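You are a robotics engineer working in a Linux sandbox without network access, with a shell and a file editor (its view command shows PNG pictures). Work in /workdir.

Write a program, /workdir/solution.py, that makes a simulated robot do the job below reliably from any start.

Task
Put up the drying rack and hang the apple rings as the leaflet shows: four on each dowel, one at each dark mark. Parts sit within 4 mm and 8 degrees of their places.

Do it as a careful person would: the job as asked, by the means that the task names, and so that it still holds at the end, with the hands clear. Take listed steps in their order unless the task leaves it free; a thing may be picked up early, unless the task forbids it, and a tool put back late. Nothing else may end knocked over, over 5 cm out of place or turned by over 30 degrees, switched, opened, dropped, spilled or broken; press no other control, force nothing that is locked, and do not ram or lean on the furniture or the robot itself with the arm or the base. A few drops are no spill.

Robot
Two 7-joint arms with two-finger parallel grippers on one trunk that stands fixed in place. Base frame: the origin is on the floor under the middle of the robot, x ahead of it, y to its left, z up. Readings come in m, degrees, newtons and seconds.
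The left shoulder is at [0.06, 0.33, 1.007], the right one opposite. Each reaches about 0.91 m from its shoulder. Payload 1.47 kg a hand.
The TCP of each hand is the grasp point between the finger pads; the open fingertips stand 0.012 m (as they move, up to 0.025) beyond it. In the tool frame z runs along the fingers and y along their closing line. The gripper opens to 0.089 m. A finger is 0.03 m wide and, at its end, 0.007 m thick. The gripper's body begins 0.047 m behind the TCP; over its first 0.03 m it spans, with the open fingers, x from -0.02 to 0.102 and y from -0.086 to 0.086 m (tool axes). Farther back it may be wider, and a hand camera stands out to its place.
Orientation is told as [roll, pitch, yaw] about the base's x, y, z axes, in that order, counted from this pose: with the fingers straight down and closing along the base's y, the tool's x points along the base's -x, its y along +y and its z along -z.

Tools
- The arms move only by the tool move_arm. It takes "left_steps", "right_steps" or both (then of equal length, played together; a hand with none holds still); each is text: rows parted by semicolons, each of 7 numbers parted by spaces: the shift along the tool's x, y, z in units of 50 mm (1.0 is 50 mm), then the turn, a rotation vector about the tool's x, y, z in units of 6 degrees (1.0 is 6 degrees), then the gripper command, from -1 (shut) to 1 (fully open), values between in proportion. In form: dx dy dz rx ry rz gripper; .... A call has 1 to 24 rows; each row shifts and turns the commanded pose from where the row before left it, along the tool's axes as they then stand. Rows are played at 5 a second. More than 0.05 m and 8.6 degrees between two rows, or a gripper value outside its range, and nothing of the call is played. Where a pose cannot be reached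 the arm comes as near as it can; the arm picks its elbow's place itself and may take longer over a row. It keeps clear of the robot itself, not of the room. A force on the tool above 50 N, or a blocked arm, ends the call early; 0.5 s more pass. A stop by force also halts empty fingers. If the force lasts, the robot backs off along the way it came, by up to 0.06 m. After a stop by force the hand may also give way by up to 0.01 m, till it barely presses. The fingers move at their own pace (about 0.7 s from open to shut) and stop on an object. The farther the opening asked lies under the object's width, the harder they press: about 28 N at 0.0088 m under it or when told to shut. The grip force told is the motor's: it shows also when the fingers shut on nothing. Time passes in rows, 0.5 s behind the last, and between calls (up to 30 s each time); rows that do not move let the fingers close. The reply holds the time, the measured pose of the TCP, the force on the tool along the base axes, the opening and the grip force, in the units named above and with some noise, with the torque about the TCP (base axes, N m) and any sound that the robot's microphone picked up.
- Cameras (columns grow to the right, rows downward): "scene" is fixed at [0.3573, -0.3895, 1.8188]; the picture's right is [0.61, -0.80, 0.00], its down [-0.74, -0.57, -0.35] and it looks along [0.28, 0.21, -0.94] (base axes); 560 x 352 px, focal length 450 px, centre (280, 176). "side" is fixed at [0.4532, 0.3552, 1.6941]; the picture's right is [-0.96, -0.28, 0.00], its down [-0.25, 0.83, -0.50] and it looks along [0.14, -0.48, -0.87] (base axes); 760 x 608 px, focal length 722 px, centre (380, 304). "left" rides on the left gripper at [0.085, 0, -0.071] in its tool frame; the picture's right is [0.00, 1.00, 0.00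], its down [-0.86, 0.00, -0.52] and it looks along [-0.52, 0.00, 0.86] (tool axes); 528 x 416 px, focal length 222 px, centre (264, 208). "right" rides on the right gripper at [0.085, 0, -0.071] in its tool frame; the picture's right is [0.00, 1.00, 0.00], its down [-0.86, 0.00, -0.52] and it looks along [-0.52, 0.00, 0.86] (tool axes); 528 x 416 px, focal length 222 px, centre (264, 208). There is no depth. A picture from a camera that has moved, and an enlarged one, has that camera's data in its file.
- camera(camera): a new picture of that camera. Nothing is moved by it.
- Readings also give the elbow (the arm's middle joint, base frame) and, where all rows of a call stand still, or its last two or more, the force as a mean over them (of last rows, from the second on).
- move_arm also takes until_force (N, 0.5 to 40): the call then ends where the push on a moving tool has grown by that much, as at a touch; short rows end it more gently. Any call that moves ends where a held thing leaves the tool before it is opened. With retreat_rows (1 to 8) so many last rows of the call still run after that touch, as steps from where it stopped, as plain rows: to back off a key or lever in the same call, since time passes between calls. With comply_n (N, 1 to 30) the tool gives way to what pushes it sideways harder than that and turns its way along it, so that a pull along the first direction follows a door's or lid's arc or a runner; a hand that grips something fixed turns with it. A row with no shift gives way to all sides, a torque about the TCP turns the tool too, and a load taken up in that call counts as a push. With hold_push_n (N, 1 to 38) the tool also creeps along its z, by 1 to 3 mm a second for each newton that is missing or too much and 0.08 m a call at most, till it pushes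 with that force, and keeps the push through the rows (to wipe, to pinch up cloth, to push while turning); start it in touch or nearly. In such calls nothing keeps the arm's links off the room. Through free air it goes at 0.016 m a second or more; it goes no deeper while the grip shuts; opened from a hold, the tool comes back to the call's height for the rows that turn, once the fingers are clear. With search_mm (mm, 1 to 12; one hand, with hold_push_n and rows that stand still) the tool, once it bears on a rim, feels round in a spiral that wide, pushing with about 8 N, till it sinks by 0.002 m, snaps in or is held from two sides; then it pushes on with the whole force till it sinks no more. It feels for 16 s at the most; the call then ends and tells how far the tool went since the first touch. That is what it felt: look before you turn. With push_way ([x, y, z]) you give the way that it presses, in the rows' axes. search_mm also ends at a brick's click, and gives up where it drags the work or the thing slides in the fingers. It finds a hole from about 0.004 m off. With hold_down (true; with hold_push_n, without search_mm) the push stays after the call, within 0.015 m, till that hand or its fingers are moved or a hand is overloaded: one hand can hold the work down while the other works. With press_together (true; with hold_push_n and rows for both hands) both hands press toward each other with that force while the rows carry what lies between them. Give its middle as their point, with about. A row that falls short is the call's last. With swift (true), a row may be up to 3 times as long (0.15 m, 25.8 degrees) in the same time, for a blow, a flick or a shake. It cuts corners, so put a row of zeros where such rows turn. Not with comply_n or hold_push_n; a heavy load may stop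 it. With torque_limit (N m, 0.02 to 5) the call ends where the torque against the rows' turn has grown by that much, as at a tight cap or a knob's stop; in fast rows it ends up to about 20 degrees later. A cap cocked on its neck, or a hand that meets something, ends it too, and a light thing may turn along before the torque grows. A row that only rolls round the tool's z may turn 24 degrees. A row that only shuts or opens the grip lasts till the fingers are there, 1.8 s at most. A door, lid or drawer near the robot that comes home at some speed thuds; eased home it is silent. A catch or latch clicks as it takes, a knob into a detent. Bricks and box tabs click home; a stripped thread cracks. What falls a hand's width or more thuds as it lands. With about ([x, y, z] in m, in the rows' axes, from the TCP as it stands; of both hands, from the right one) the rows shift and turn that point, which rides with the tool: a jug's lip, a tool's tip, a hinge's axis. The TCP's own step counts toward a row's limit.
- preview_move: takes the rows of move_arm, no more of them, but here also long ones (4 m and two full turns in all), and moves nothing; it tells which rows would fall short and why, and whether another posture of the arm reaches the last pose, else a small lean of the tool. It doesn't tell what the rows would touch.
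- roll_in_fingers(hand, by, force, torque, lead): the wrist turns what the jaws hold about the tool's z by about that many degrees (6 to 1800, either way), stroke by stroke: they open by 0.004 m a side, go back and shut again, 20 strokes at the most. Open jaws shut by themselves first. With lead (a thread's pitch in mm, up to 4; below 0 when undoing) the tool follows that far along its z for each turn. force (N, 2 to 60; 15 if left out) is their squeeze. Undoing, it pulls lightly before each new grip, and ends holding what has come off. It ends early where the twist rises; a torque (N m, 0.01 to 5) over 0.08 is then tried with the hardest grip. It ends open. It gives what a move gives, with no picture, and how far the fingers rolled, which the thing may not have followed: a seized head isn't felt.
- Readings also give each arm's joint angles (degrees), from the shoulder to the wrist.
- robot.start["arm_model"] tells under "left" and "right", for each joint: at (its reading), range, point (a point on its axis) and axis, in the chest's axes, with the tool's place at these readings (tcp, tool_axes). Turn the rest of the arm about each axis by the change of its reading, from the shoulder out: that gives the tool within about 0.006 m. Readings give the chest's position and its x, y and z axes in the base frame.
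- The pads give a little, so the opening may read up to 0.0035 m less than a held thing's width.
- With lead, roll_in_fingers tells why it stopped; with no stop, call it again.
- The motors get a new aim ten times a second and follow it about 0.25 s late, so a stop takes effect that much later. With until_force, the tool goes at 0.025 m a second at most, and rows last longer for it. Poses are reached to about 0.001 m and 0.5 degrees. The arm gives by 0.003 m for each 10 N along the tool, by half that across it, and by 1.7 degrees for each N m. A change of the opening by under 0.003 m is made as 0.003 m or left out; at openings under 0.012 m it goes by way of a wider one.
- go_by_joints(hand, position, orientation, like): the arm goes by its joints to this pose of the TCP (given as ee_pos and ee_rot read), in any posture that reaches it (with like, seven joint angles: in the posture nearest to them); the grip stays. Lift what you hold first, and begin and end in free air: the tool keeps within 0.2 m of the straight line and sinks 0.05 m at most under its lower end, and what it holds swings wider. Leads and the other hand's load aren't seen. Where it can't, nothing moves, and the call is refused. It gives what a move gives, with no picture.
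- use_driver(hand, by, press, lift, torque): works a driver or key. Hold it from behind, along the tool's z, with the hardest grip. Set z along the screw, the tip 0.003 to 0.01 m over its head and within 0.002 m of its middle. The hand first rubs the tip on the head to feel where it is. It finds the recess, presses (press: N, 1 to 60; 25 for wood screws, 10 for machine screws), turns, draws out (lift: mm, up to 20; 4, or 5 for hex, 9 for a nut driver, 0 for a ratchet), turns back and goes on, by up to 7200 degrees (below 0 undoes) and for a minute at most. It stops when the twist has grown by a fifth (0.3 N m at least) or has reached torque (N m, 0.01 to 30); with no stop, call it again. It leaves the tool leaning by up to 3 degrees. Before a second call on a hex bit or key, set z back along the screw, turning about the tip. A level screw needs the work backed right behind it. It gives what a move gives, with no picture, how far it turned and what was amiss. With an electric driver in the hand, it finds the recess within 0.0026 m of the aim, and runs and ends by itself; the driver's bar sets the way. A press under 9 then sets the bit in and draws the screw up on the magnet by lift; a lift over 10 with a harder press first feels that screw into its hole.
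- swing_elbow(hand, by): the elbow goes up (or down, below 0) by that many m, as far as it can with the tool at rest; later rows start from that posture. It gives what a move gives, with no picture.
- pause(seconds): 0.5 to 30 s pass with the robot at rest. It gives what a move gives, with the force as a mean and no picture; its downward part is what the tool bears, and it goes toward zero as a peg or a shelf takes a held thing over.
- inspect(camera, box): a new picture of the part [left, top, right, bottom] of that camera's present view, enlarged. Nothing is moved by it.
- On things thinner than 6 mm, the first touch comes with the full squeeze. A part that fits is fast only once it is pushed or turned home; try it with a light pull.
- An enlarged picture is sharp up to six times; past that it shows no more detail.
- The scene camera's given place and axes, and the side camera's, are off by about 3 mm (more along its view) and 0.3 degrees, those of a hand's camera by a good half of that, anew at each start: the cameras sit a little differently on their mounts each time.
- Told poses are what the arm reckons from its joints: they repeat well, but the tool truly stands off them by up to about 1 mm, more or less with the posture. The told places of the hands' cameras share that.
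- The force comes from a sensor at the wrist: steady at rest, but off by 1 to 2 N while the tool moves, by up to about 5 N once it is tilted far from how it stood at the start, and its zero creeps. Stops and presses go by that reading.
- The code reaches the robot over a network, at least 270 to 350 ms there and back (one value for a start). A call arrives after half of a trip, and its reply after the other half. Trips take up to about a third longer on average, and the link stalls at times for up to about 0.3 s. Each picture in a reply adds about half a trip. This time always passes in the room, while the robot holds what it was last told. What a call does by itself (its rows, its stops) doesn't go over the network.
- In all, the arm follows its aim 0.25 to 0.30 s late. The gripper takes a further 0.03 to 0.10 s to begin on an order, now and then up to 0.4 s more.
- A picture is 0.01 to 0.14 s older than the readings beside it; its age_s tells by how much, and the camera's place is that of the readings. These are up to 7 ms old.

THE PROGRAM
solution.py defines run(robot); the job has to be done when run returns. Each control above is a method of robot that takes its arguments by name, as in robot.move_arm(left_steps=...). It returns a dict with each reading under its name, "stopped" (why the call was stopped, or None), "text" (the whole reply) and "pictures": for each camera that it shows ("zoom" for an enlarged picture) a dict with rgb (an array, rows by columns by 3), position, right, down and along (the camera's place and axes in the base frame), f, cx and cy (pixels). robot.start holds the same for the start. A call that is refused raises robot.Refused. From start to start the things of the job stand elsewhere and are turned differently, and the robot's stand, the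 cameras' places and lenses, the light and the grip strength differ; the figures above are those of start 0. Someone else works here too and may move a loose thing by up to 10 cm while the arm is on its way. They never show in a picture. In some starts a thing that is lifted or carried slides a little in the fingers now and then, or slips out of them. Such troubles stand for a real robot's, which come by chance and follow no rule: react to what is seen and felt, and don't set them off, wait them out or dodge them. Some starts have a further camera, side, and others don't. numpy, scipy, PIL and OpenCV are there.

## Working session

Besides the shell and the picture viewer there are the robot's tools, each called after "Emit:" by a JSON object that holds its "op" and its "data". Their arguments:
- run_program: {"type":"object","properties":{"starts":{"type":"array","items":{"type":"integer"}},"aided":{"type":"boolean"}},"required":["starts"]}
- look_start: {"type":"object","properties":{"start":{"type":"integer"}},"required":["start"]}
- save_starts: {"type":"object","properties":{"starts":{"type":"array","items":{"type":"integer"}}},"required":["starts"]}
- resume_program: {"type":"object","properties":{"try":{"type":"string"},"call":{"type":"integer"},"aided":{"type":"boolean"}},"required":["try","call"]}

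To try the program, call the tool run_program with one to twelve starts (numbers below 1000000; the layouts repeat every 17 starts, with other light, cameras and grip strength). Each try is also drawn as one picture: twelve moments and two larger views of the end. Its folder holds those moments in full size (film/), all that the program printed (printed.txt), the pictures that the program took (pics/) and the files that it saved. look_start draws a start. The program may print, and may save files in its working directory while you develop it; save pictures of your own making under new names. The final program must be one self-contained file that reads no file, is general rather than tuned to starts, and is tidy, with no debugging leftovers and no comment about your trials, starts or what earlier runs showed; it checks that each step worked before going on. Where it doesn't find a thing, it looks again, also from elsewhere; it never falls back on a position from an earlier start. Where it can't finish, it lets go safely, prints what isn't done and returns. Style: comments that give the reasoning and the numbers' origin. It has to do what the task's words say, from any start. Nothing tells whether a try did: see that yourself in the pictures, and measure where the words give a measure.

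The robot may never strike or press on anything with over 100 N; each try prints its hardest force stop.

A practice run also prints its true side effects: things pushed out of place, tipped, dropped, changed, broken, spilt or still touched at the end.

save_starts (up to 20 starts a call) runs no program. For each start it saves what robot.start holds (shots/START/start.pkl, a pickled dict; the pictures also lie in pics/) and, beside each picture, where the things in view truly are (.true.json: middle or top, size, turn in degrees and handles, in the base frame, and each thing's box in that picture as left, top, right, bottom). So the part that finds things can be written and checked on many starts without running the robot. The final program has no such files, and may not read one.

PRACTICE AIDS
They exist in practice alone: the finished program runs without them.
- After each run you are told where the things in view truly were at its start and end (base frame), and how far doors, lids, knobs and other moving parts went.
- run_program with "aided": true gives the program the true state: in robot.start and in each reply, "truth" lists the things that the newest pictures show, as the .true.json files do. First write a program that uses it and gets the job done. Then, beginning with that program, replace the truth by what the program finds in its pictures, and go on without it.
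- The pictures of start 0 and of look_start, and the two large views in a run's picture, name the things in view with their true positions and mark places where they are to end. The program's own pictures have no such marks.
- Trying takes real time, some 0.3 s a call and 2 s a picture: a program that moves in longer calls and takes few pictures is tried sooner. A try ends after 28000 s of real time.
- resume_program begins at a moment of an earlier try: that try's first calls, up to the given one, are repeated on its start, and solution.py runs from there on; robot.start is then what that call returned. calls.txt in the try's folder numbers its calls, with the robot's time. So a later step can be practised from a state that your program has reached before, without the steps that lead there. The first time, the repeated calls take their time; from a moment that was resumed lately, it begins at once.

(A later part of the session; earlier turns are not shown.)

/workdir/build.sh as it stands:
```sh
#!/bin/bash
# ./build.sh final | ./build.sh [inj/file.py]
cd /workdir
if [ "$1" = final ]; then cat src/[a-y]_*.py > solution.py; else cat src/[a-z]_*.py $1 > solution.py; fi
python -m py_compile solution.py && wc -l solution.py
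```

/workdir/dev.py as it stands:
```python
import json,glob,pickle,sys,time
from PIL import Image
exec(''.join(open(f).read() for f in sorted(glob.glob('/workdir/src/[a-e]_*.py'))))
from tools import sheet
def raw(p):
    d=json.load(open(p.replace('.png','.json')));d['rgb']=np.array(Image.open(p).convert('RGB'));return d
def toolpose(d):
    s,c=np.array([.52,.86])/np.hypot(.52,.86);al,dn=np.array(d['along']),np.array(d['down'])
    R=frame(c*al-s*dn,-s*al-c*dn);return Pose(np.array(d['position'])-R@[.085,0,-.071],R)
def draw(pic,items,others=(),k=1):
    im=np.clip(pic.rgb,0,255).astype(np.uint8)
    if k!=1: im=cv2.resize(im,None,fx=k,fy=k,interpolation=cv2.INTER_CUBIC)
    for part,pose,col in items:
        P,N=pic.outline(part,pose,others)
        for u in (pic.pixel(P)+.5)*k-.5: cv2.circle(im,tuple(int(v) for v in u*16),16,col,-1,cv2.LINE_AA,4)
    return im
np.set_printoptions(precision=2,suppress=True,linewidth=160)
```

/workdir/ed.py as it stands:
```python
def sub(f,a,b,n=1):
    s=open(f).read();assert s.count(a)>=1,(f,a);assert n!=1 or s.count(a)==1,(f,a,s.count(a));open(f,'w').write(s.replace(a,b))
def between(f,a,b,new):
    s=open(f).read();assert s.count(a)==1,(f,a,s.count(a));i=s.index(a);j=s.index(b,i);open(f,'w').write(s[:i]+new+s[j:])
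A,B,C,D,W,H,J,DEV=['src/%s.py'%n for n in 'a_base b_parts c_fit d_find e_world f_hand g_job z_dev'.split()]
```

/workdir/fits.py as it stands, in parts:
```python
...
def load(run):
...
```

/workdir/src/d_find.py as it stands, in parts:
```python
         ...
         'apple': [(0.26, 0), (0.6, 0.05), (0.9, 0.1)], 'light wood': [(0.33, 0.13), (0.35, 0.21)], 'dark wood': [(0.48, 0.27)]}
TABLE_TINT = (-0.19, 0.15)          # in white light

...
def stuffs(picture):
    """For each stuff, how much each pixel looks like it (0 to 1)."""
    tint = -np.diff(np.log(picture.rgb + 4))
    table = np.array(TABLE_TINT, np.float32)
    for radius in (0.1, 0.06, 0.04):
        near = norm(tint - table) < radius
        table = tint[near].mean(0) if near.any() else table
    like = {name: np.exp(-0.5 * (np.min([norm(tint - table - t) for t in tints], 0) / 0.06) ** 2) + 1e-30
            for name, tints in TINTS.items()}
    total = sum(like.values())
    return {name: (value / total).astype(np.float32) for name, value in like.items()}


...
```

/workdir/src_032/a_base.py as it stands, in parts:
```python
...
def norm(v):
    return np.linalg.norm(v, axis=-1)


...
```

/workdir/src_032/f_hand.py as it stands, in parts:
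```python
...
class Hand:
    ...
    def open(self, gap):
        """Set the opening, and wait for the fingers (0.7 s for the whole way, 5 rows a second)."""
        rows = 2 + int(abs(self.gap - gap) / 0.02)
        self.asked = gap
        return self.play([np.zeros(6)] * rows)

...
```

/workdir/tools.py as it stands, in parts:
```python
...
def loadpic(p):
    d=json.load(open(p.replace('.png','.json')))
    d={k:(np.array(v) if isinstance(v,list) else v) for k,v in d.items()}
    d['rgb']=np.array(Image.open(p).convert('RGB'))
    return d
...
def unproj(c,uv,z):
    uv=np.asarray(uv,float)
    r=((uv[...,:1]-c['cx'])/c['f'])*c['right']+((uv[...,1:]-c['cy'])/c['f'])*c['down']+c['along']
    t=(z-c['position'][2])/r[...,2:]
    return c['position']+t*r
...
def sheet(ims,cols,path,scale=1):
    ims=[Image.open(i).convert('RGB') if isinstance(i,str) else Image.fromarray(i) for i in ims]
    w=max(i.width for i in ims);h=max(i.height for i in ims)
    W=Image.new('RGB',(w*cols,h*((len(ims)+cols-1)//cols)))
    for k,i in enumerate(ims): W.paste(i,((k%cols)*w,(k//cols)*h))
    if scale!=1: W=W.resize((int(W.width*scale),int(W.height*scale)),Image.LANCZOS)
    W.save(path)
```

View /workdir/pics/a.png

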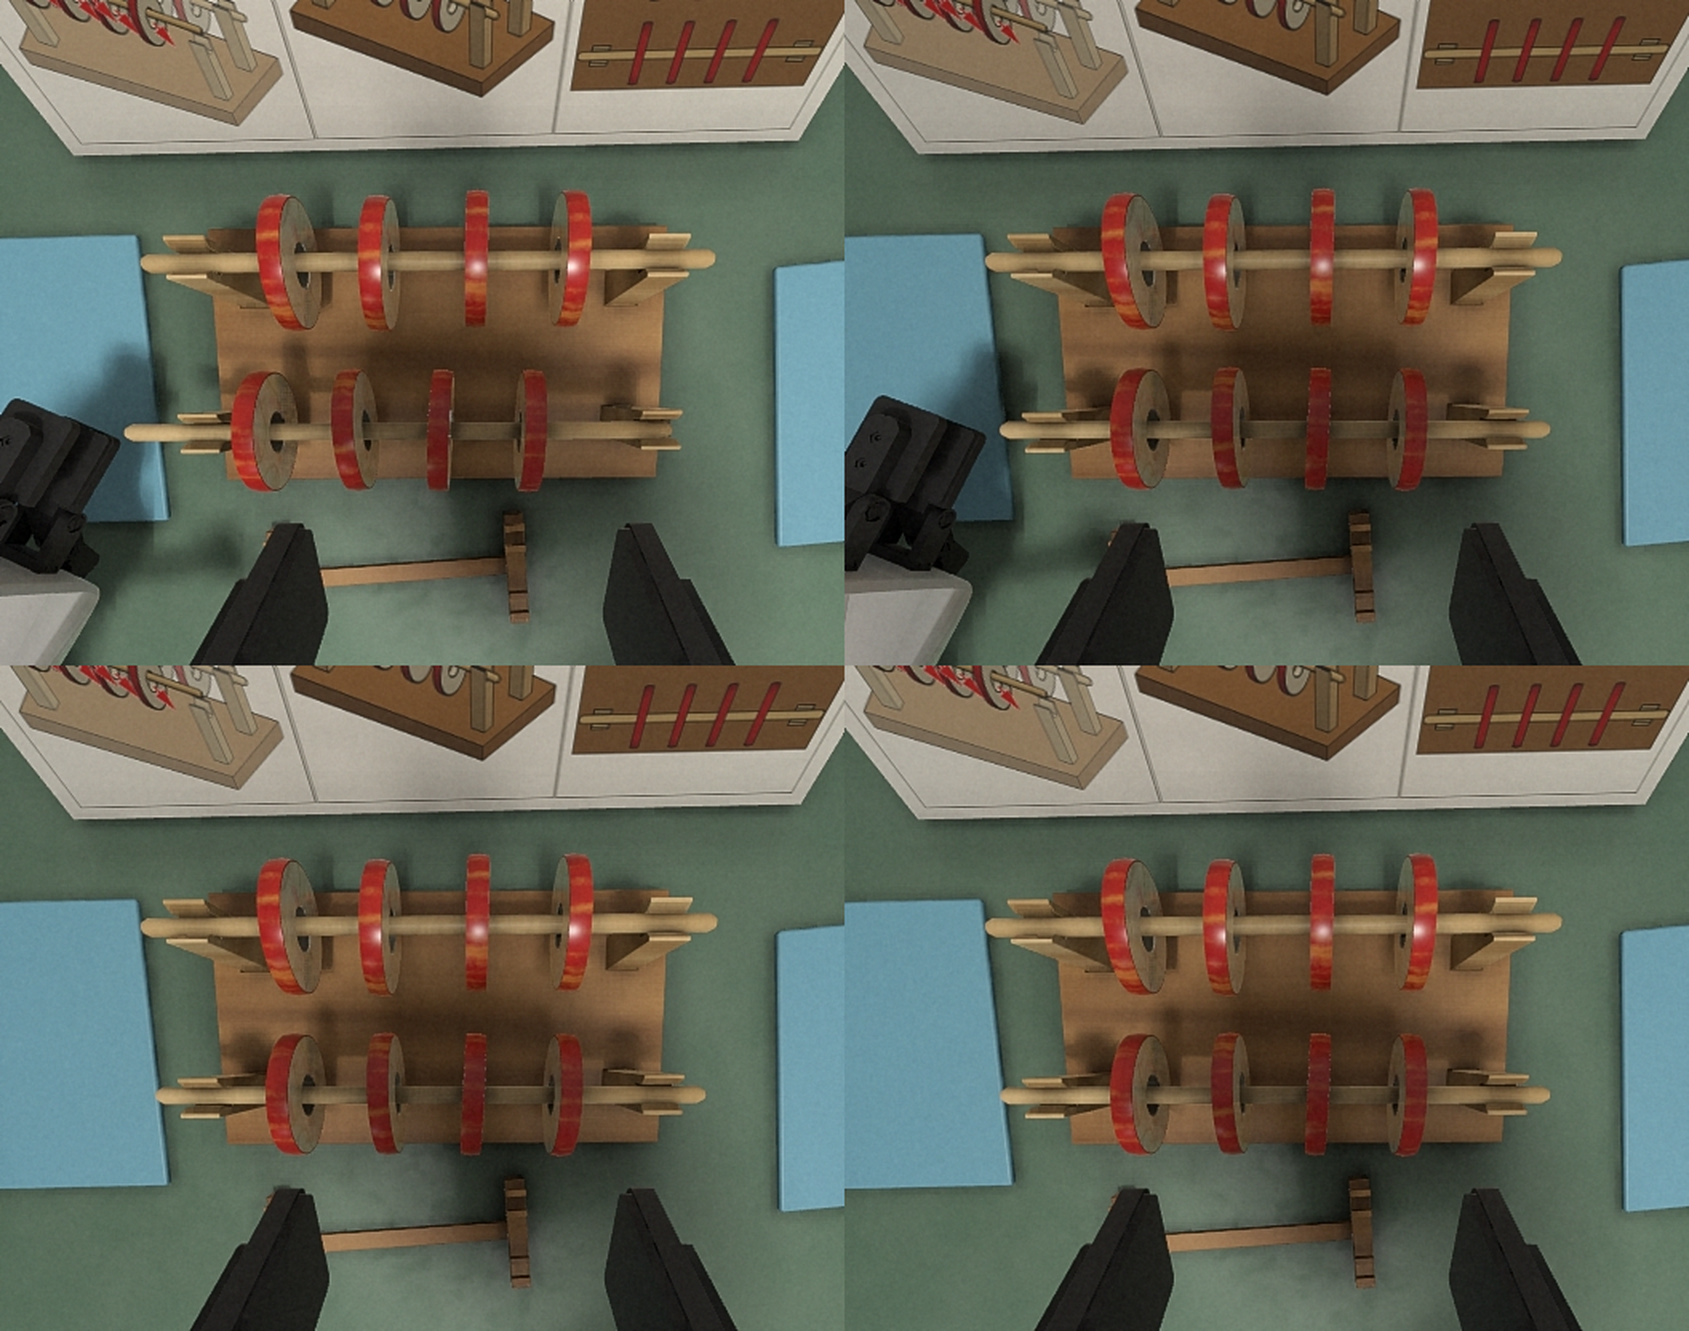

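```bash
cd /workdir && cat st.py; python - <<'E'
import pickle,glob
for r in sorted(glob.glob('runs/029_start6[78]/fits.pkl')):
    L=pickle.load(open(r,'rb'))
    for l in L[-12:]:
        if l['kind']=='Ring': print(l['who'],l['truth'])
E
```

```text
import sys,pickle,glob
exec(open('src/a_base.py').read())
for f in sorted(sum([glob.glob('runs/%s*/fits.pkl'%a) for a in sys.argv[1:]],[])):
    L=pickle.load(open(f,'rb'));out=[];D=None;pre=None
    for e in L:
        t=e['truth']
        if e['kind']=='Dowel' and t: D=t
        if e['who']=='thread' and t and D:
            rel=lambda y:(y-D['yaw']+45)%90-45
            if e['play'][3]==5: pre=(rel(t['yaw']),t['tilt']-90)
            else:
                u=turn(Z,D['yaw'])@X;s=(np.array(t['centre'])-D['centre'])@u
                m=min(MARKS,key=lambda m:abs(m-s));a=e['after'][1][:,2]
                out.append('%d,%d>%d(%d) %.0f'%(*pre,rel(t['yaw']),rel(heading_of(a)),1e3*(s-m)))
    print(f.split('/')[1],' | '.join(out))
inspect_row {'name': 'apple ring', 'centre': [0.756, -0.213, 0.827], 'size': [0.058, 0.058, 0.009], 'yaw': 0.0, 'tilt': 90, 'foot_top_z': [0.787, 0.866]}
inspect_row {'name': 'apple ring', 'centre': [0.756, -0.17, 0.827], 'size': [0.058, 0.058, 0.009], 'yaw': 0.0, 'tilt': 90, 'foot_top_z': [0.791, 0.862]}
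inspect_row {'name': 'apple ring', 'centre': [0.756, -0.129, 0.827], 'size': [0.058, 0.058, 0.009], 'yaw': 0.0, 'tilt': 90, 'foot_top_z': [0.798, 0.856]}
inspect_row {'name': 'apple ring', 'centre': [0.757, -0.087, 0.827], 'size': [0.058, 0.058, 0.009], 'yaw': 0.0, 'tilt': 90, 'foot_top_z': [0.786, 0.868]}
inspect_row {'name': 'apple ring', 'centre': [0.682, -0.214, 0.827], 'size': [0.058, 0.058, 0.009], 'yaw': 179.0, 'tilt': 90, 'foot_top_z': [0.786, 0.868]}
inspect_row {'name': 'apple ring', 'centre': [0.68, -0.172, 0.827], 'size': [0.058, 0.058, 0.009], 'yaw': 0.0, 'tilt': 90, 'foot_top_z': [0.795, 0.858]}
inspect_row {'name': 'apple ring', 'centre': [0.681, -0.131, 0.827], 'size': [0.058, 0.058, 0.009], 'yaw': 178.0, 'tilt': 90, 'foot_top_z': [0.797, 0.856]}
inspect_row {'name': 'apple ring', 'centre': [0.681, -0.087, 0.827], 'size': [0.058, 0.058, 0.009], 'yaw': 1.0, 'tilt': 90, 'foot_top_z': [0.786, 0.867]}
inspect_row {'name': 'apple ring', 'centre': [0.76, -0.214, 0.827], 'size': [0.058, 0.058, 0.009], 'yaw': 0.0, 'tilt': 90, 'foot_top_z': [0.791, 0.862]}
inspect_row {'name': 'apple ring', 'centre': [0.761, -0.173, 0.827], 'size': [0.058, 0.058, 0.009], 'yaw': 0.0, 'tilt': 90, 'foot_top_z': [0.788, 0.866]}
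inspect_row {'name': 'apple ring', 'centre': [0.76, -0.131, 0.827], 'size': [0.058, 0.058, 0.009], 'yaw': 0.0, 'tilt': 90, 'foot_top_z': [0.791, 0.862]}
inspect_row {'name': 'apple ring', 'centre': [0.761, -0.088, 0.827], 'size': [0.058, 0.058, 0.009], 'yaw': 0.0, 'tilt': 90, 'foot_top_z': [0.798, 0.856]}
inspect_row {'name': 'apple ring', 'centre': [0.684, -0.214, 0.827], 'size': [0.058, 0.058, 0.009], 'yaw': -1.0, 'tilt': 90, 'foot_top_z': [0.797, 0.856]}
inspect_row {'name': 'apple ring', 'centre': [0.684, -0.173, 0.827], 'size': [0.058, 0.058, 0.009], 'yaw': -135.0, 'tilt': 91, 'foot_top_z': [0.797, 0.856]}
inspect_row {'name': 'apple ring', 'centre': [0.685, -0.13, 0.827], 'size': [0.058, 0.058, 0.009], 'yaw': -178.0, 'tilt': 90, 'foot_top_z': [0.794, 0.859]}
inspect_row {'name': 'apple ring', 'centre': [0.684, -0.088, 0.827], 'size': [0.058, 0.058, 0.009], 'yaw': 0.0, 'tilt': 90, 'foot_top_z': [0.787, 0.866]}
```

View /workdir/runs/037_start119/film.png

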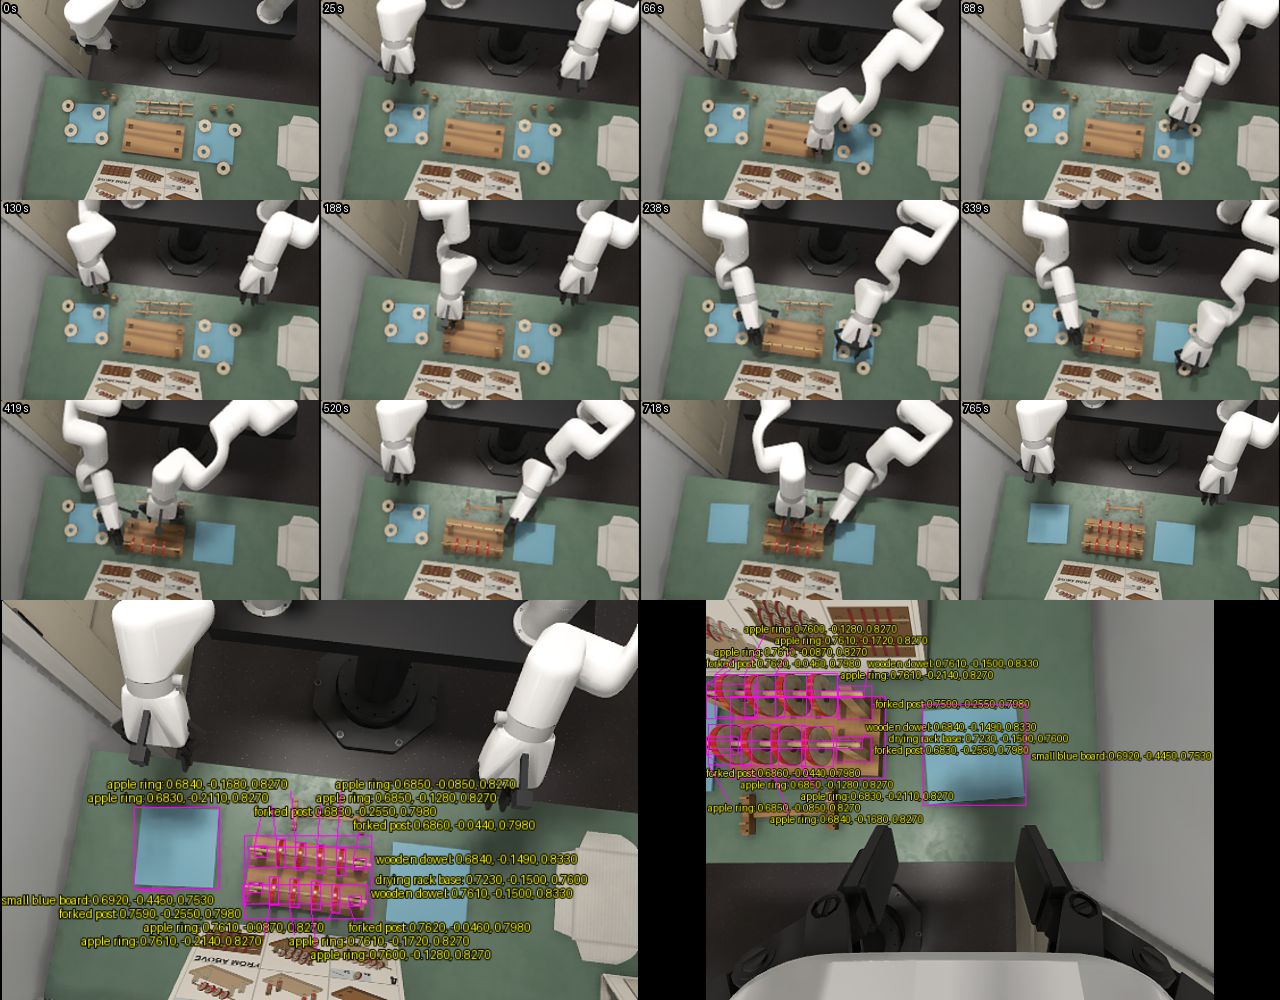

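```bash
cd /workdir && cat > v1.py <<'E'
# direct measure of hung rings' skew in the last picture: unproject the red peel's centre line onto the ring's top surface
import sys,glob
from tools import *
def skew(run):
    f=sorted(glob.glob(run+'/pics/*zoom.png'))[-1];c=loadpic(f)
    rgb=cv2.GaussianBlur(c['rgb'].astype(np.float32),(0,0),.7)+4
    red=(np.log(rgb[...,0]/rgb[...,1])>.62).astype(np.uint8)
    red=cv2.morphologyEx(red,cv2.MORPH_CLOSE,np.ones((13,1),np.uint8))
    n,lab,st,cen=cv2.connectedComponentsWithStats(red)
    out=[]
    for i in range(1,n):
        if st[i,3]<50 or st[i,4]<300 or cen[i,1]<90: continue
        ys,xs=np.nonzero(lab==i);uv=np.column_stack([xs,ys])+.5
        top=unproj(c,uv.mean(0),.850);P=unproj(c,uv,.850)
        # rays onto the cylinder round the ring's axis (taken along the picture's right)
        ax=c['right']*[1,1,0];ax/=np.linalg.norm(ax);ac=np.cross(ax,[0,0,1])
        ends=unproj(c,np.array([[uv[:,0].mean(),uv[:,1].min()],[uv[:,0].mean(),uv[:,1].max()]]),.830)
        m=ends.mean(0);m[2]=.827
        d=P-c['position'];o=c['position']-m
        a=(d@ac)**2+d[:,2]**2;b=2*((d@ac)*(o@ac)+d[:,2]*o[2]);k=(o@ac)**2+o[2]**2-.0288**2
        D=b*b-4*a*k;ok=D>0;t=(-b[ok]-np.sqrt(D[ok]))/2/a[ok];Q=o+t[:,None]*d[ok]
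        s=np.abs(Q@ac)<.024
        u,v=(Q@ac)[s],(Q@ax)[s];rows=ys[ok][s]
        U=[u[rows==r].mean() for r in set(rows)];V=[(v[rows==r].min()+v[rows==r].max())/2 for r in set(rows)]
        sl=np.polyfit(U,V,1)[0];w=ac+sl*ax
        out.append((round(cen[i,1]/100),cen[i,0],(np.degrees(np.arctan2(w[1],w[0]))+90)%180-90))
    return f,sorted(out,key=lambda o:(o[0]>2,o[1]))
for r in sys.argv[1:]:
    f,o=skew(r);print(r,' '.join('%.1f'%x[2] for x in o))
E
python v1.py runs/037_start11[5-9] runs/037_start12[0-35-6]; python - <<'E'
from tools import *
import glob
sheet([sorted(glob.glob('runs/037_start%d/pics/*zoom.png'%s))[-1] for s in (115,125)],2,'pics/a.png',1.7)
E
```

```text
runs/037_start115 0.5 2.7 2.7 1.3 3.0 -0.5 3.2 2.7
runs/037_start116 0.6 0.5 -1.3 1.9 3.6 3.1 3.3 2.0
runs/037_start117 6.6 6.3 8.8 8.1 10.1 9.7 8.4 11.2
runs/037_start118 -1.1 0.2 0.4 0.7 -0.2 0.1 0.1 1.6
runs/037_start119 -1.3 -4.4 -2.3 -1.0 -2.2 0.3 -3.8 -3.0
runs/037_start120 -2.5 0.3 -2.9 1.5 2.7 0.0 -0.4 0.9
runs/037_start121 -2.1 -1.4 -3.9 -1.2 0.9 -0.3 -0.5 -0.1
runs/037_start122 6.9 7.2 6.8 7.6 8.0 7.9 7.5 7.5
runs/037_start123 1.2 0.1 -1.8 -0.2 2.6 2.4 2.6 2.9
runs/037_start125 3.8 3.4 3.7 3.9 7.4 2.0 4.3 4.1
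runs/037_start126 1.0 2.1 2.2 2.6 2.6 2.4 2.8 2.1
```

View /workdir/pics/a.png

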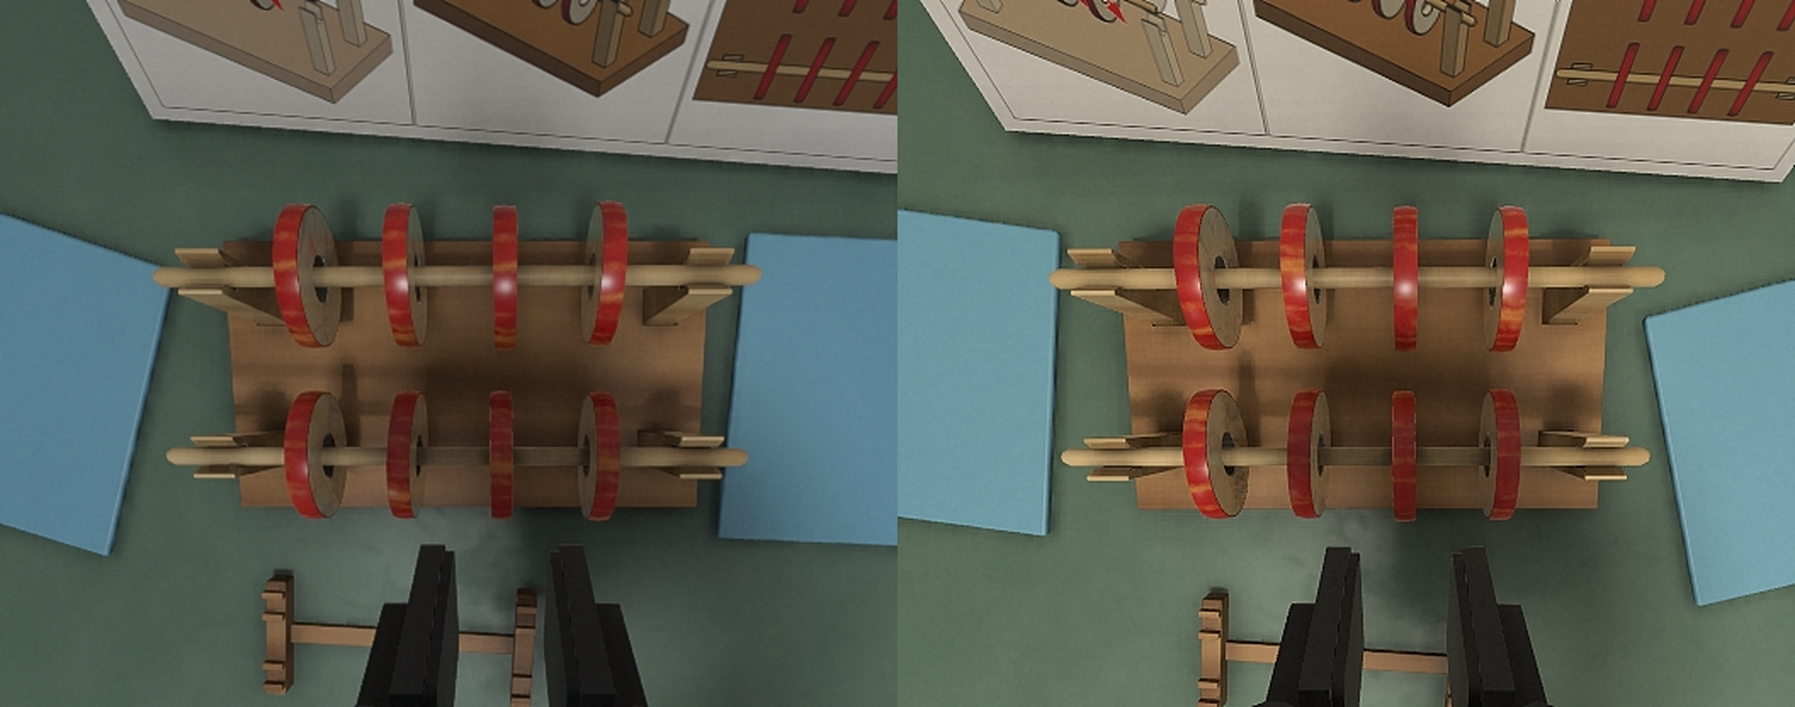

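```bash
cd /workdir; cat u5.py u6.py s5.py s2all.sh s2.py mockall.sh; ls shots | wc -l
```

```text
from dev import *
import os
rows=[]
for run in sorted(glob.glob('runs/03[0-7]_start*')):
    if run[5:8] in('033','034','035'): continue
    for cam in('left','right'):
        F=[f for f in sorted(glob.glob(run+'/pics/*_%s.png'%cam))][:5]
        out=[]
        for f in F:
            r=raw(f);P=Picture(r,told_camera(r));tint=-np.diff(np.log(P.rgb+4))
            white=np.median(tint[-14:-2,200:330].reshape(-1,2),0);lv=P.rgb[-14:-2,200:330].mean()
            g=np.stack(np.meshgrid(np.arange(.50,.515,.005),np.arange(-.45,.35,.004),[TABLE]),-1).reshape(-1,3)
            g=np.vstack([g,np.stack(np.meshgrid(np.arange(.52,.84,.01),np.arange(-.45,.35,.01),[TABLE]),-1).reshape(-1,3)])
            g=g[P.shows(g)];uv=P.pixel(g).astype(int);t=tint[uv[:,1],uv[:,0]];t=t[P.rgb[uv[:,1],uv[:,0]].mean(1)>50]
            d=norm(t[:,None]-t[None,::5]);c=t[::5][(d<.04).sum(0).argmax()]
            for _ in range(3): c=t[norm(t-c)<.05].mean(0)
            out.append((*white,lv,*c))
        o=np.array(out);tab=np.median(o[1:,3:],0)
        rows.append((run,cam,tab,o))
pickle.dump(rows,open('pics/tints.pkl','wb'))
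T=np.array([r[2] for r in rows]);print(len(rows),'table',T.mean(0),T.std(0),T.min(0),T.max(0))
for r in sorted(rows,key=lambda r:-norm(r[2]-TABLE_TINT))[:8]: print(r[0],r[1],r[2],'%.2f'%norm(r[2]-TABLE_TINT),(r[2]-r[3][:,:2]).round(2).tolist(),r[3][:,2].round())
for i in range(5):
    D=np.array([r[2]-r[3][i,:2] for r in rows if len(r[3])>i]);print(i,np.median(D,0),D.std(0),np.sort(norm(D-np.median(D,0)))[-4:])
from dev import *
import os,re
R=[];seen=set()
for f in sorted(glob.glob('shots/*/pics/000_*.png')+glob.glob('runs/*/pics/000_*.png')):
    cam=f.split('_')[-1][:-4];n=int(re.findall(r'(?:shots/|start)(\d+)',f)[0])
    if cam not in('left','right') or (n,cam) in seen: continue
    seen.add((n,cam));r=raw(f);a=r['rgb'].astype(np.float32);h,w=a.shape[:2]
    s=a[-14:-2,200:330];white=np.median(-np.diff(np.log(s+4)).reshape(-1,2),0)
    g=a.mean(2);col=g[:,240:290].mean(1);top=h-60+np.argmax(np.diff(col[-60:]))
    d=np.diff(col[top-5:top+7]);sharp=d.max()/max(1,d.sum())
    grain=(s-cv2.blur(s,(7,1))).std()
    R.append((n,cam,r['f'],h-top,*white,s.mean(),np.percentile(g,90),sharp,grain,w,h))
A=np.array([r[2:] for r in R],float);print(len(R))
for i,k in enumerate('f rows wr wg level p90 sharp grain w h'.split()):
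    o=np.argsort(A[:,i]);print(k,'med %.2f'%np.median(A[:,i]),'low',*['%d%s:%.2f'%(R[j][0],R[j][1][0],A[j,i]) for j in o[:5]],'high',*['%d%s:%.2f'%(R[j][0],R[j][1][0],A[j,i]) for j in o[-5:]])
# first full search of logged runs: all found? likeness of true and false peaks
from stock import *
OLD=os.environ.get('OLD')
def peaks(S,kind,ways,allowed):
    ways=list(resting(kind,*ways));best=np.max([S.likeness(kind(w))*allowed for w in ways],0)
    return [(best[tuple(c)],GRID_FROM+CELL*c) for c in np.argwhere((best>.2)&(best==cv2.dilate(best,np.ones((9,9)))))]
for run in sys.argv[1:]:
    run=os.path.basename(run)
    w,P,T=stock(run,1);t0=time.time()
    S=w.survey_of(P);w.map_table(S);out=[]
    for kind in (Post,Dowel):
        tr=[np.array(t['centre'][:2]) for t in T if NAME[kind] in t['name']]
        pk=peaks(S,kind,kind.laid_out,w.table);good=[v for v,p in pk if min(norm(p-t) for t in tr)<.012];false=[(round(float(v),2),p.round(2).tolist()) for v,p in pk if min(norm(p-t) for t in tr)>.012]
        out.append('%s true %.2f false %s'%(kind.__name__,sorted(good)[::-1][:kind.count][-1],max(false,default=0)))
    w.search(P);bad=[]
    for p in w.things:
        t=min([t for t in T if NAME[type(p)] in t['name']],key=lambda t:norm(t['centre']-p.pose.p))
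        if norm(t['centre']-p.pose.p)>.004: bad.append((type(p).__name__,(1e3*(p.pose.p-t['centre'])).round().tolist()))
    print(run,*out,'missing',[k.__name__ for k in w.missing()],bad)
#!/bin/bash
cd /workdir;(python s2.py 0 1 2 3 4 5 6 7 8 > pics/s_a.txt 2>&1 & python s2.py 9 10 11 12 13 14 15 16 > pics/s_b.txt 2>&1; wait); cat pics/s_a.txt pics/s_b.txt | grep -v "missing \[\] 1 \[\]" | cut -c1-260
from sv import *
NAME={Base:'rack base',Mat:'blue',Post:'forked',Dowel:'wooden dowel',Ring:'apple'}
E={}
for k in map(int,sys.argv[1:]):
    P,T=survey(k);w=World();t0=time.time();w.search(P[:2],[Base]);b0=w.base and w.base.pose.p;w.drop_moved(P);w.search(P);n0=list(w.things);w.drop_moved(P);bad=[('DROP',type(x).__name__,x.pose.p,[fit(x,[q],x.play,.005,w.others(x))[1:] for q in P if norm(q.eye-x.pose.p)<.43]) for x in n0 if x not in w.things];w.things=n0
    for p in w.things:
        kind=type(p);q=p.pose;t=min([t for t in T if NAME[kind] in t['name']],key=lambda t:norm(t['centre']-q.p));m=90 if kind==Mat else 180
        dy=(heading_of(q.R[:,0])-t['yaw']-90+m/2)%m-m/2 if kind!=Ring else np.degrees(np.arccos(min(1,abs(q.R[2,2]))))-t['tilt']
        e=np.r_[1e3*(q.p-t['centre']),dy];E.setdefault(kind.__name__,[]).append(e)
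        E.setdefault('sup'+kind.__name__,[]).append([fit(p,P,p.play,.005,w.others(p))[1]])
        if kind==Post:
            f=[fit(Post(g),P,p.play,.005,w.others(p))[1] for g in p.twins()];E.setdefault('margin',[]).append([f[0],f[0]-f[1]])
        if norm(e[:3])>3.5 or abs(dy)>(6 if kind==Post else 3): bad.append((kind.__name__,e.round(1).tolist(),t['tilt']))
    print(k,'%.0fs'%(time.time()-t0),'base first',b0 is not None,'missing',[x.__name__ for x in w.missing()],len(w.rest),bad)
    np.save('pics/tall%d.npy'%k,w.tall);pickle.dump(dict(things=[(type(p).__name__,p.pose.p,p.pose.R) for p in w.things],rest=[(b.pose.p,b.pose.R,b.half) for b in w.rest],tall=w.tall,table=w.table),open('pics/world%d.pkl'%k,'wb'))
for n,e in E.items(): print(n,'mean',np.mean(e,0),'sd',np.std(e,0),'max',np.abs(e).max(0),'min',np.min(e,0))
#!/bin/bash
cd /workdir; (timeout 550 python -u ${M:-mock.py} 0 1 2 3 4 5 6 7 8 > pics/m_a.txt 2>&1 & timeout 550 python -u ${M:-mock.py} 9 10 11 12 13 14 15 16 > pics/m_b.txt 2>&1; wait); cat pics/m_a.txt pics/m_b.txt | cut -c1-200 | grep -v "^  " | grep .
97
```

```bash
cd /workdir && python u6.py; python - <<'E'
import pickle,numpy as np
np.set_printoptions(precision=2,suppress=True,linewidth=160)
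rows=pickle.load(open('pics/tints.pkl','rb'))
D=np.array([r[2]-r[3][0,:2] for r in rows]);print('start picture',np.median(D,0),D.std(0),np.sort(np.linalg.norm(D-np.median(D,0),axis=1))[-6:])
L=np.array([r[3][:5,2] for r in rows if len(r[3])>=5]);print(np.median(L/L[:,:1],0),(L/L[:,:1]).std(0))
E
cat stock.py sv.py; grep -n "Picture(" *.py src/*.py | grep -v solution | cut -c1-160
```

```text
382
f med 222.10 low 0l:222.10 0r:222.10 3l:222.10 3r:222.10 1l:222.10 high 1077r:222.10 1078l:222.10 1078r:222.10 1079l:222.10 1079r:222.10
rows med 35.00 low 58l:4.00 1020l:5.00 83l:6.00 50l:7.00 75l:7.00 high 22r:60.00 1054r:60.00 1052r:60.00 4r:60.00 11l:60.00
wr med 0.03 low 124r:-0.24 78l:-0.06 8l:-0.05 112l:-0.05 111l:-0.03 high 68r:0.09 93l:0.09 1047r:0.10 1022l:0.10 1073r:0.12
wg med 0.04 low 124r:-0.08 112l:-0.03 8l:-0.03 1003l:-0.03 1052l:-0.02 high 85r:0.11 68r:0.12 1047r:0.12 1060r:0.15 44r:0.20
level med 119.31 low 1051r:56.57 58l:74.39 8l:82.71 1020l:84.14 1054l:85.87 high 1007l:157.75 23r:165.71 120l:166.58 34l:167.52 19l:182.07
p90 med 149.83 low 1051r:63.67 98r:109.33 67r:112.00 84l:114.33 59r:117.67 high 34l:198.33 23r:200.00 99l:200.33 120l:210.67 19l:229.33
sharp med 0.84 low 1073r:0.30 119l:0.33 1043r:0.36 1044l:0.36 1040r:0.39 high 1005r:52.63 1078r:53.78 60l:66.97 1042r:72.69 68r:77.37
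grain med 1.10 low 0r:0.59 4r:0.59 113r:0.59 120r:0.59 1061r:0.59 high 75r:2.27 1005l:2.29 1000l:2.33 1069r:2.34 51l:5.45
w med 528.00 low 0l:528.00 0r:528.00 3l:528.00 3r:528.00 1l:528.00 high 1077r:528.00 1078l:528.00 1078r:528.00 1079l:528.00 1079r:528.00
h med 416.00 low 0l:416.00 0r:416.00 3l:416.00 3r:416.00 1l:416.00 high 1077r:416.00 1078l:416.00 1078r:416.00 1079l:416.00 1079r:416.00
start picture [-0.2   0.13] [0.01 0.02] [0.03 0.05 0.05 0.05 0.06 0.06]
[1.   1.42 1.37 1.45 1.47] [0.   0.16 0.15 0.17 0.16]
from dev import *
import os
NAME={Base:'rack base',Mat:'blue',Post:'forked',Dowel:'wooden dowel',Ring:'apple'}
_J={}
def files(run):
    if run not in _J: _J[run]={f:json.load(open(f)) for f in glob.glob('runs/%s/pics/*.json'%run) if not f.endswith('true.json')}
    return _J[run]
def pic(run,p,after=''):
    c=sorted(f for f,d in files(run).items() if abs(d['f']-p['f'])<.06 and norm(np.array(d['position'])-p['told'])<1.5e-4 and abs(d['cx']-p['cx'])+abs(d['cy']-p['cy'])<.2 and f>after)
    P=Picture(raw(c[0].replace('.json','.png')),Pose(p['eye'],p['axes'].T),[Block(Pose(a,R),h,d) for a,R,h,d in p['hands']]);P.file=c[0];return P
def stock(run,n):
    S=pickle.load(open('runs/%s/stock.pkl'%run,'rb'));after='';prev=[]
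    for s in S[:n+1]:
        same=prev and len(s['pics'])>=len(prev) and all(norm(a['eye']-b['eye'])==0 for a,b in zip(prev,s['pics']))
        if not same: P=[]
        for p in s['pics'][len(P):]:
            P.append(pic(run,p,after));after=P[-1].file
        prev=s['pics']
    w=World();w.bare=s['bare'].copy()
    for k,p,R,c in s['things']:
        t=globals()[k](Pose(p,R));t.carried=c;w.things.append(t)
    if w.base: w.middle=w.base.pose.p
    T=list({(t['name'],tuple(t['centre'])):t for t in s['truth'] if 'centre' in t}.values())
    return w,P,T
def crops(P,c,half=60,k=2.5,items=()):
    ims=[];c=np.array(c)
    for p in P:
        if p.shows(c[None])[0]:
            u,v=p.pixel(c[None])[0].astype(int);im=draw(p,items,(),k);h=int(half*k);u,v=int(u*k),int(v*k)
            ims.append(np.pad(im,((h,h),(h,h),(0,0)))[v:v+2*h,u:u+2*h])
    return ims
from dev import *
def survey(k):
    d=pickle.load(open(glob.glob('/workdir/runs/02[34]_start%d/survey.pkl'%k)[0],'rb'))
    P=[Picture(p['raw'],Pose(*p['cam']),[Block(Pose(a,R),h,c) for a,R,h,c in p['hands']]) for p in d['pics']]
    return P,d['truth']
fits.py:16:        r=raw(p['file']);out.append(Picture(r,Pose(p['eye'],p['axes'].T),[Block(Pose(a,R),h,d) for a,R,h,d in p['hands']]))
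stock.py:10:    P=Picture(raw(c[0].replace('.json','.png')),Pose(p['eye'],p['axes'].T),[Block(Pose(a,R),h,d) for a,R,h,d in p['hands']]);P.file=c[0];return P
sv.py:4:    P=[Picture(p['raw'],Pose(*p['cam']),[Block(Pose(a,R),h,c) for a,R,h,c in p['hands']]) for p in d['pics']]
t6.py:4:    r=raw(f);tp=toolpose(r);tips=Fingertips(tp,.058);pic=Picture(r)
t7.py:5:    r=raw(f);tp=toolpose(r);tips=Fingertips(tp,.058);pic=Picture(r)
u5.py:10:            r=raw(f);P=Picture(r,told_camera(r));tint=-np.diff(np.log(P.rgb+4))
src/f_hand.py:165:        return Picture(raw, self.pose * self.mount, self.blocks() + self.other.blocks() + links)
```

```bash
cd /workdir && cp -r src src_037 && python - <<'E'
from ed import *
sub(D,"TABLE_TINT = (-0.19, 0.15)          # in white light","TABLE_TINT = (-0.19, 0.145)                 # counted from white\nWHITE_PATCH = np.s_[-14:-2, 200:330]        # where a hand camera sees its own gripper's white body")
sub(D,"    table = np.array(TABLE_TINT, np.float32)\n","    table = np.median(tint[WHITE_PATCH], (0, 1)) + np.float32(TABLE_TINT)\n")
E
sed -n 1,24p src/d_find.py; ./s2all.sh
```

```text
# ---------------------------------------------------------------- finding things from scratch

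# Tints as (log R/G, log G/B), counted from the table's: neither shade nor a colour cast changes them.
TINTS = {'table': [(0, 0), (0.06, -0.04)], 'mat': [(-0.13, -0.25)], 'grey': [(0.2, -0.14)],
         'apple': [(0.26, 0), (0.6, 0.05), (0.9, 0.1)], 'light wood': [(0.33, 0.13), (0.35, 0.21)], 'dark wood': [(0.48, 0.27)]}
TABLE_TINT = (-0.19, 0.145)                 # counted from white
WHITE_PATCH = np.s_[-14:-2, 200:330]        # where a hand camera sees its own gripper's white body

# The plan of the table: cells of 2 mm, over all that the arms reach.
CELL, GRID_FROM, GRID_CELLS = 0.002, np.array([0.4, -0.8]), np.array([330, 750])


def stuffs(picture):
    """For each stuff, how much each pixel looks like it (0 to 1)."""
    tint = -np.diff(np.log(picture.rgb + 4))
    table = np.median(tint[WHITE_PATCH], (0, 1)) + np.float32(TABLE_TINT)
    for radius in (0.1, 0.06, 0.04):
        near = norm(tint - table) < radius
        table = tint[near].mean(0) if near.any() else table
    like = {name: np.exp(-0.5 * (np.min([norm(tint - table - t) for t in tints], 0) / 0.06) ** 2) + 1e-30
            for name, tints in TINTS.items()}
    total = sum(like.values())
    return {name: (value / total).astype(np.float32) for name, value in like.items()}

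Base mean [-0.43  0.19  0.    0.22] sd [0.59 0.56 0.   0.32] max [1.4  1.29 0.   0.54] min [-1.4  -0.76  0.   -0.27]
supBase mean [0.79] sd [0.11] max [0.9] min [0.53]
Post mean [-0.67 -0.05 -0.   -0.18] sd [0.62 0.7  0.   2.14] max [1.71 1.7  0.   4.94] min [-1.71 -1.7  -0.   -4.94]
supPost mean [0.58] sd [0.05] max [0.67] min [0.47]
margin mean [0.58 0.  ] sd [0.05 0.01] max [0.67 0.03] min [ 0.47 -0.03]
Dowel mean [-0.93  0.17  0.    0.17] sd [0.43 0.68 0.   0.35] max [1.61 1.3  0.   0.71] min [-1.61 -1.02  0.   -0.71]
supDowel mean [0.75] sd [0.07] max [0.83] min [0.63]
Ring mean [-0.45  0.21  0.42 -0.08] sd [0.92 0.79 0.22 0.25] max [2.49 1.93 0.56 1.27] min [-2.49 -1.93 -0.56 -1.27]
supRing mean [0.87] sd [0.06] max [0.94] min [0.65]
Mat mean [-0.61  0.29  0.    0.02] sd [0.9  0.72 0.   0.32] max [2.12 1.72 0.   0.76] min [-2.12 -0.87  0.   -0.76]
supMat mean [0.75] sd [0.08] max [0.88] min [0.5]
Base mean [-0.93 -0.39  0.   -0.08] sd [0.58 0.87 0.   0.28] max [1.99 2.14 0.   0.44] min [-1.99 -2.14  0.   -0.44]
supBase mean [0.84] sd [0.05] max [0.91] min [0.76]
Post mean [-0.97 -0.14 -0.   -0.21] sd [0.51 0.65 0.   1.97] max [1.76 1.38 0.   4.02] min [-1.76 -1.38 -0.   -3.54]
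supPost mean [0.59] sd [0.04] max [0.67] min [0.51]
margin mean [0.59 0.  ] sd [0.04 0.01] max [0.67 0.01] min [ 0.51 -0.01]
Dowel mean [-1.12 -0.29  0.   -0.05] sd [0.6  0.67 0.   0.3 ] max [2.   1.37 0.   0.44] min [-2.   -1.37  0.   -0.44]
supDowel mean [0.79] sd [0.03] max [0.82] min [0.72]
Ring mean [-0.91 -0.29  0.41 -0.03] sd [0.74 0.87 0.25 0.25] max [3.33 2.03 0.82 1.21] min [-3.33 -2.03 -0.82 -1.21]
supRing mean [0.89] sd [0.04] max [0.94] min [0.78]
Mat mean [-0.85 -0.66  0.    0.09] sd [0.55 0.63 0.   0.3 ] max [1.74 2.14 0.   0.62] min [-1.74 -2.14  0.   -0.62]
supMat mean [0.76] sd [0.08] max [0.86] min [0.61]
```

```bash
cd /workdir && ./build.sh; cat dl.sh lg.sh
```

```text
2349 solution.py
#!/bin/bash
# drops, troubles and finds of a run, in short
grep 'PLAN\|DROP\|TROUBLE\|thing .* new\|rack found (\|forget\|FAIL\|> fetch\|> set_down\|> lift\|> lay\|EXC\|not done\|thud' runs/$1/log.txt | sed 's/ @ .* \([a-z_]* [a-z_]*\)$/ @\1/; s/ axis.*//; s/np.float64//g' | cut -c1-${W:-150} | head -${2:-30}
#!/bin/bash
for d in "$@"; do echo == $d; grep -v "^  File\|^    [a-zA-Z_]\|^ *~\|^$\|EXC" runs/$d/log.txt | cut -c1-200; done
```

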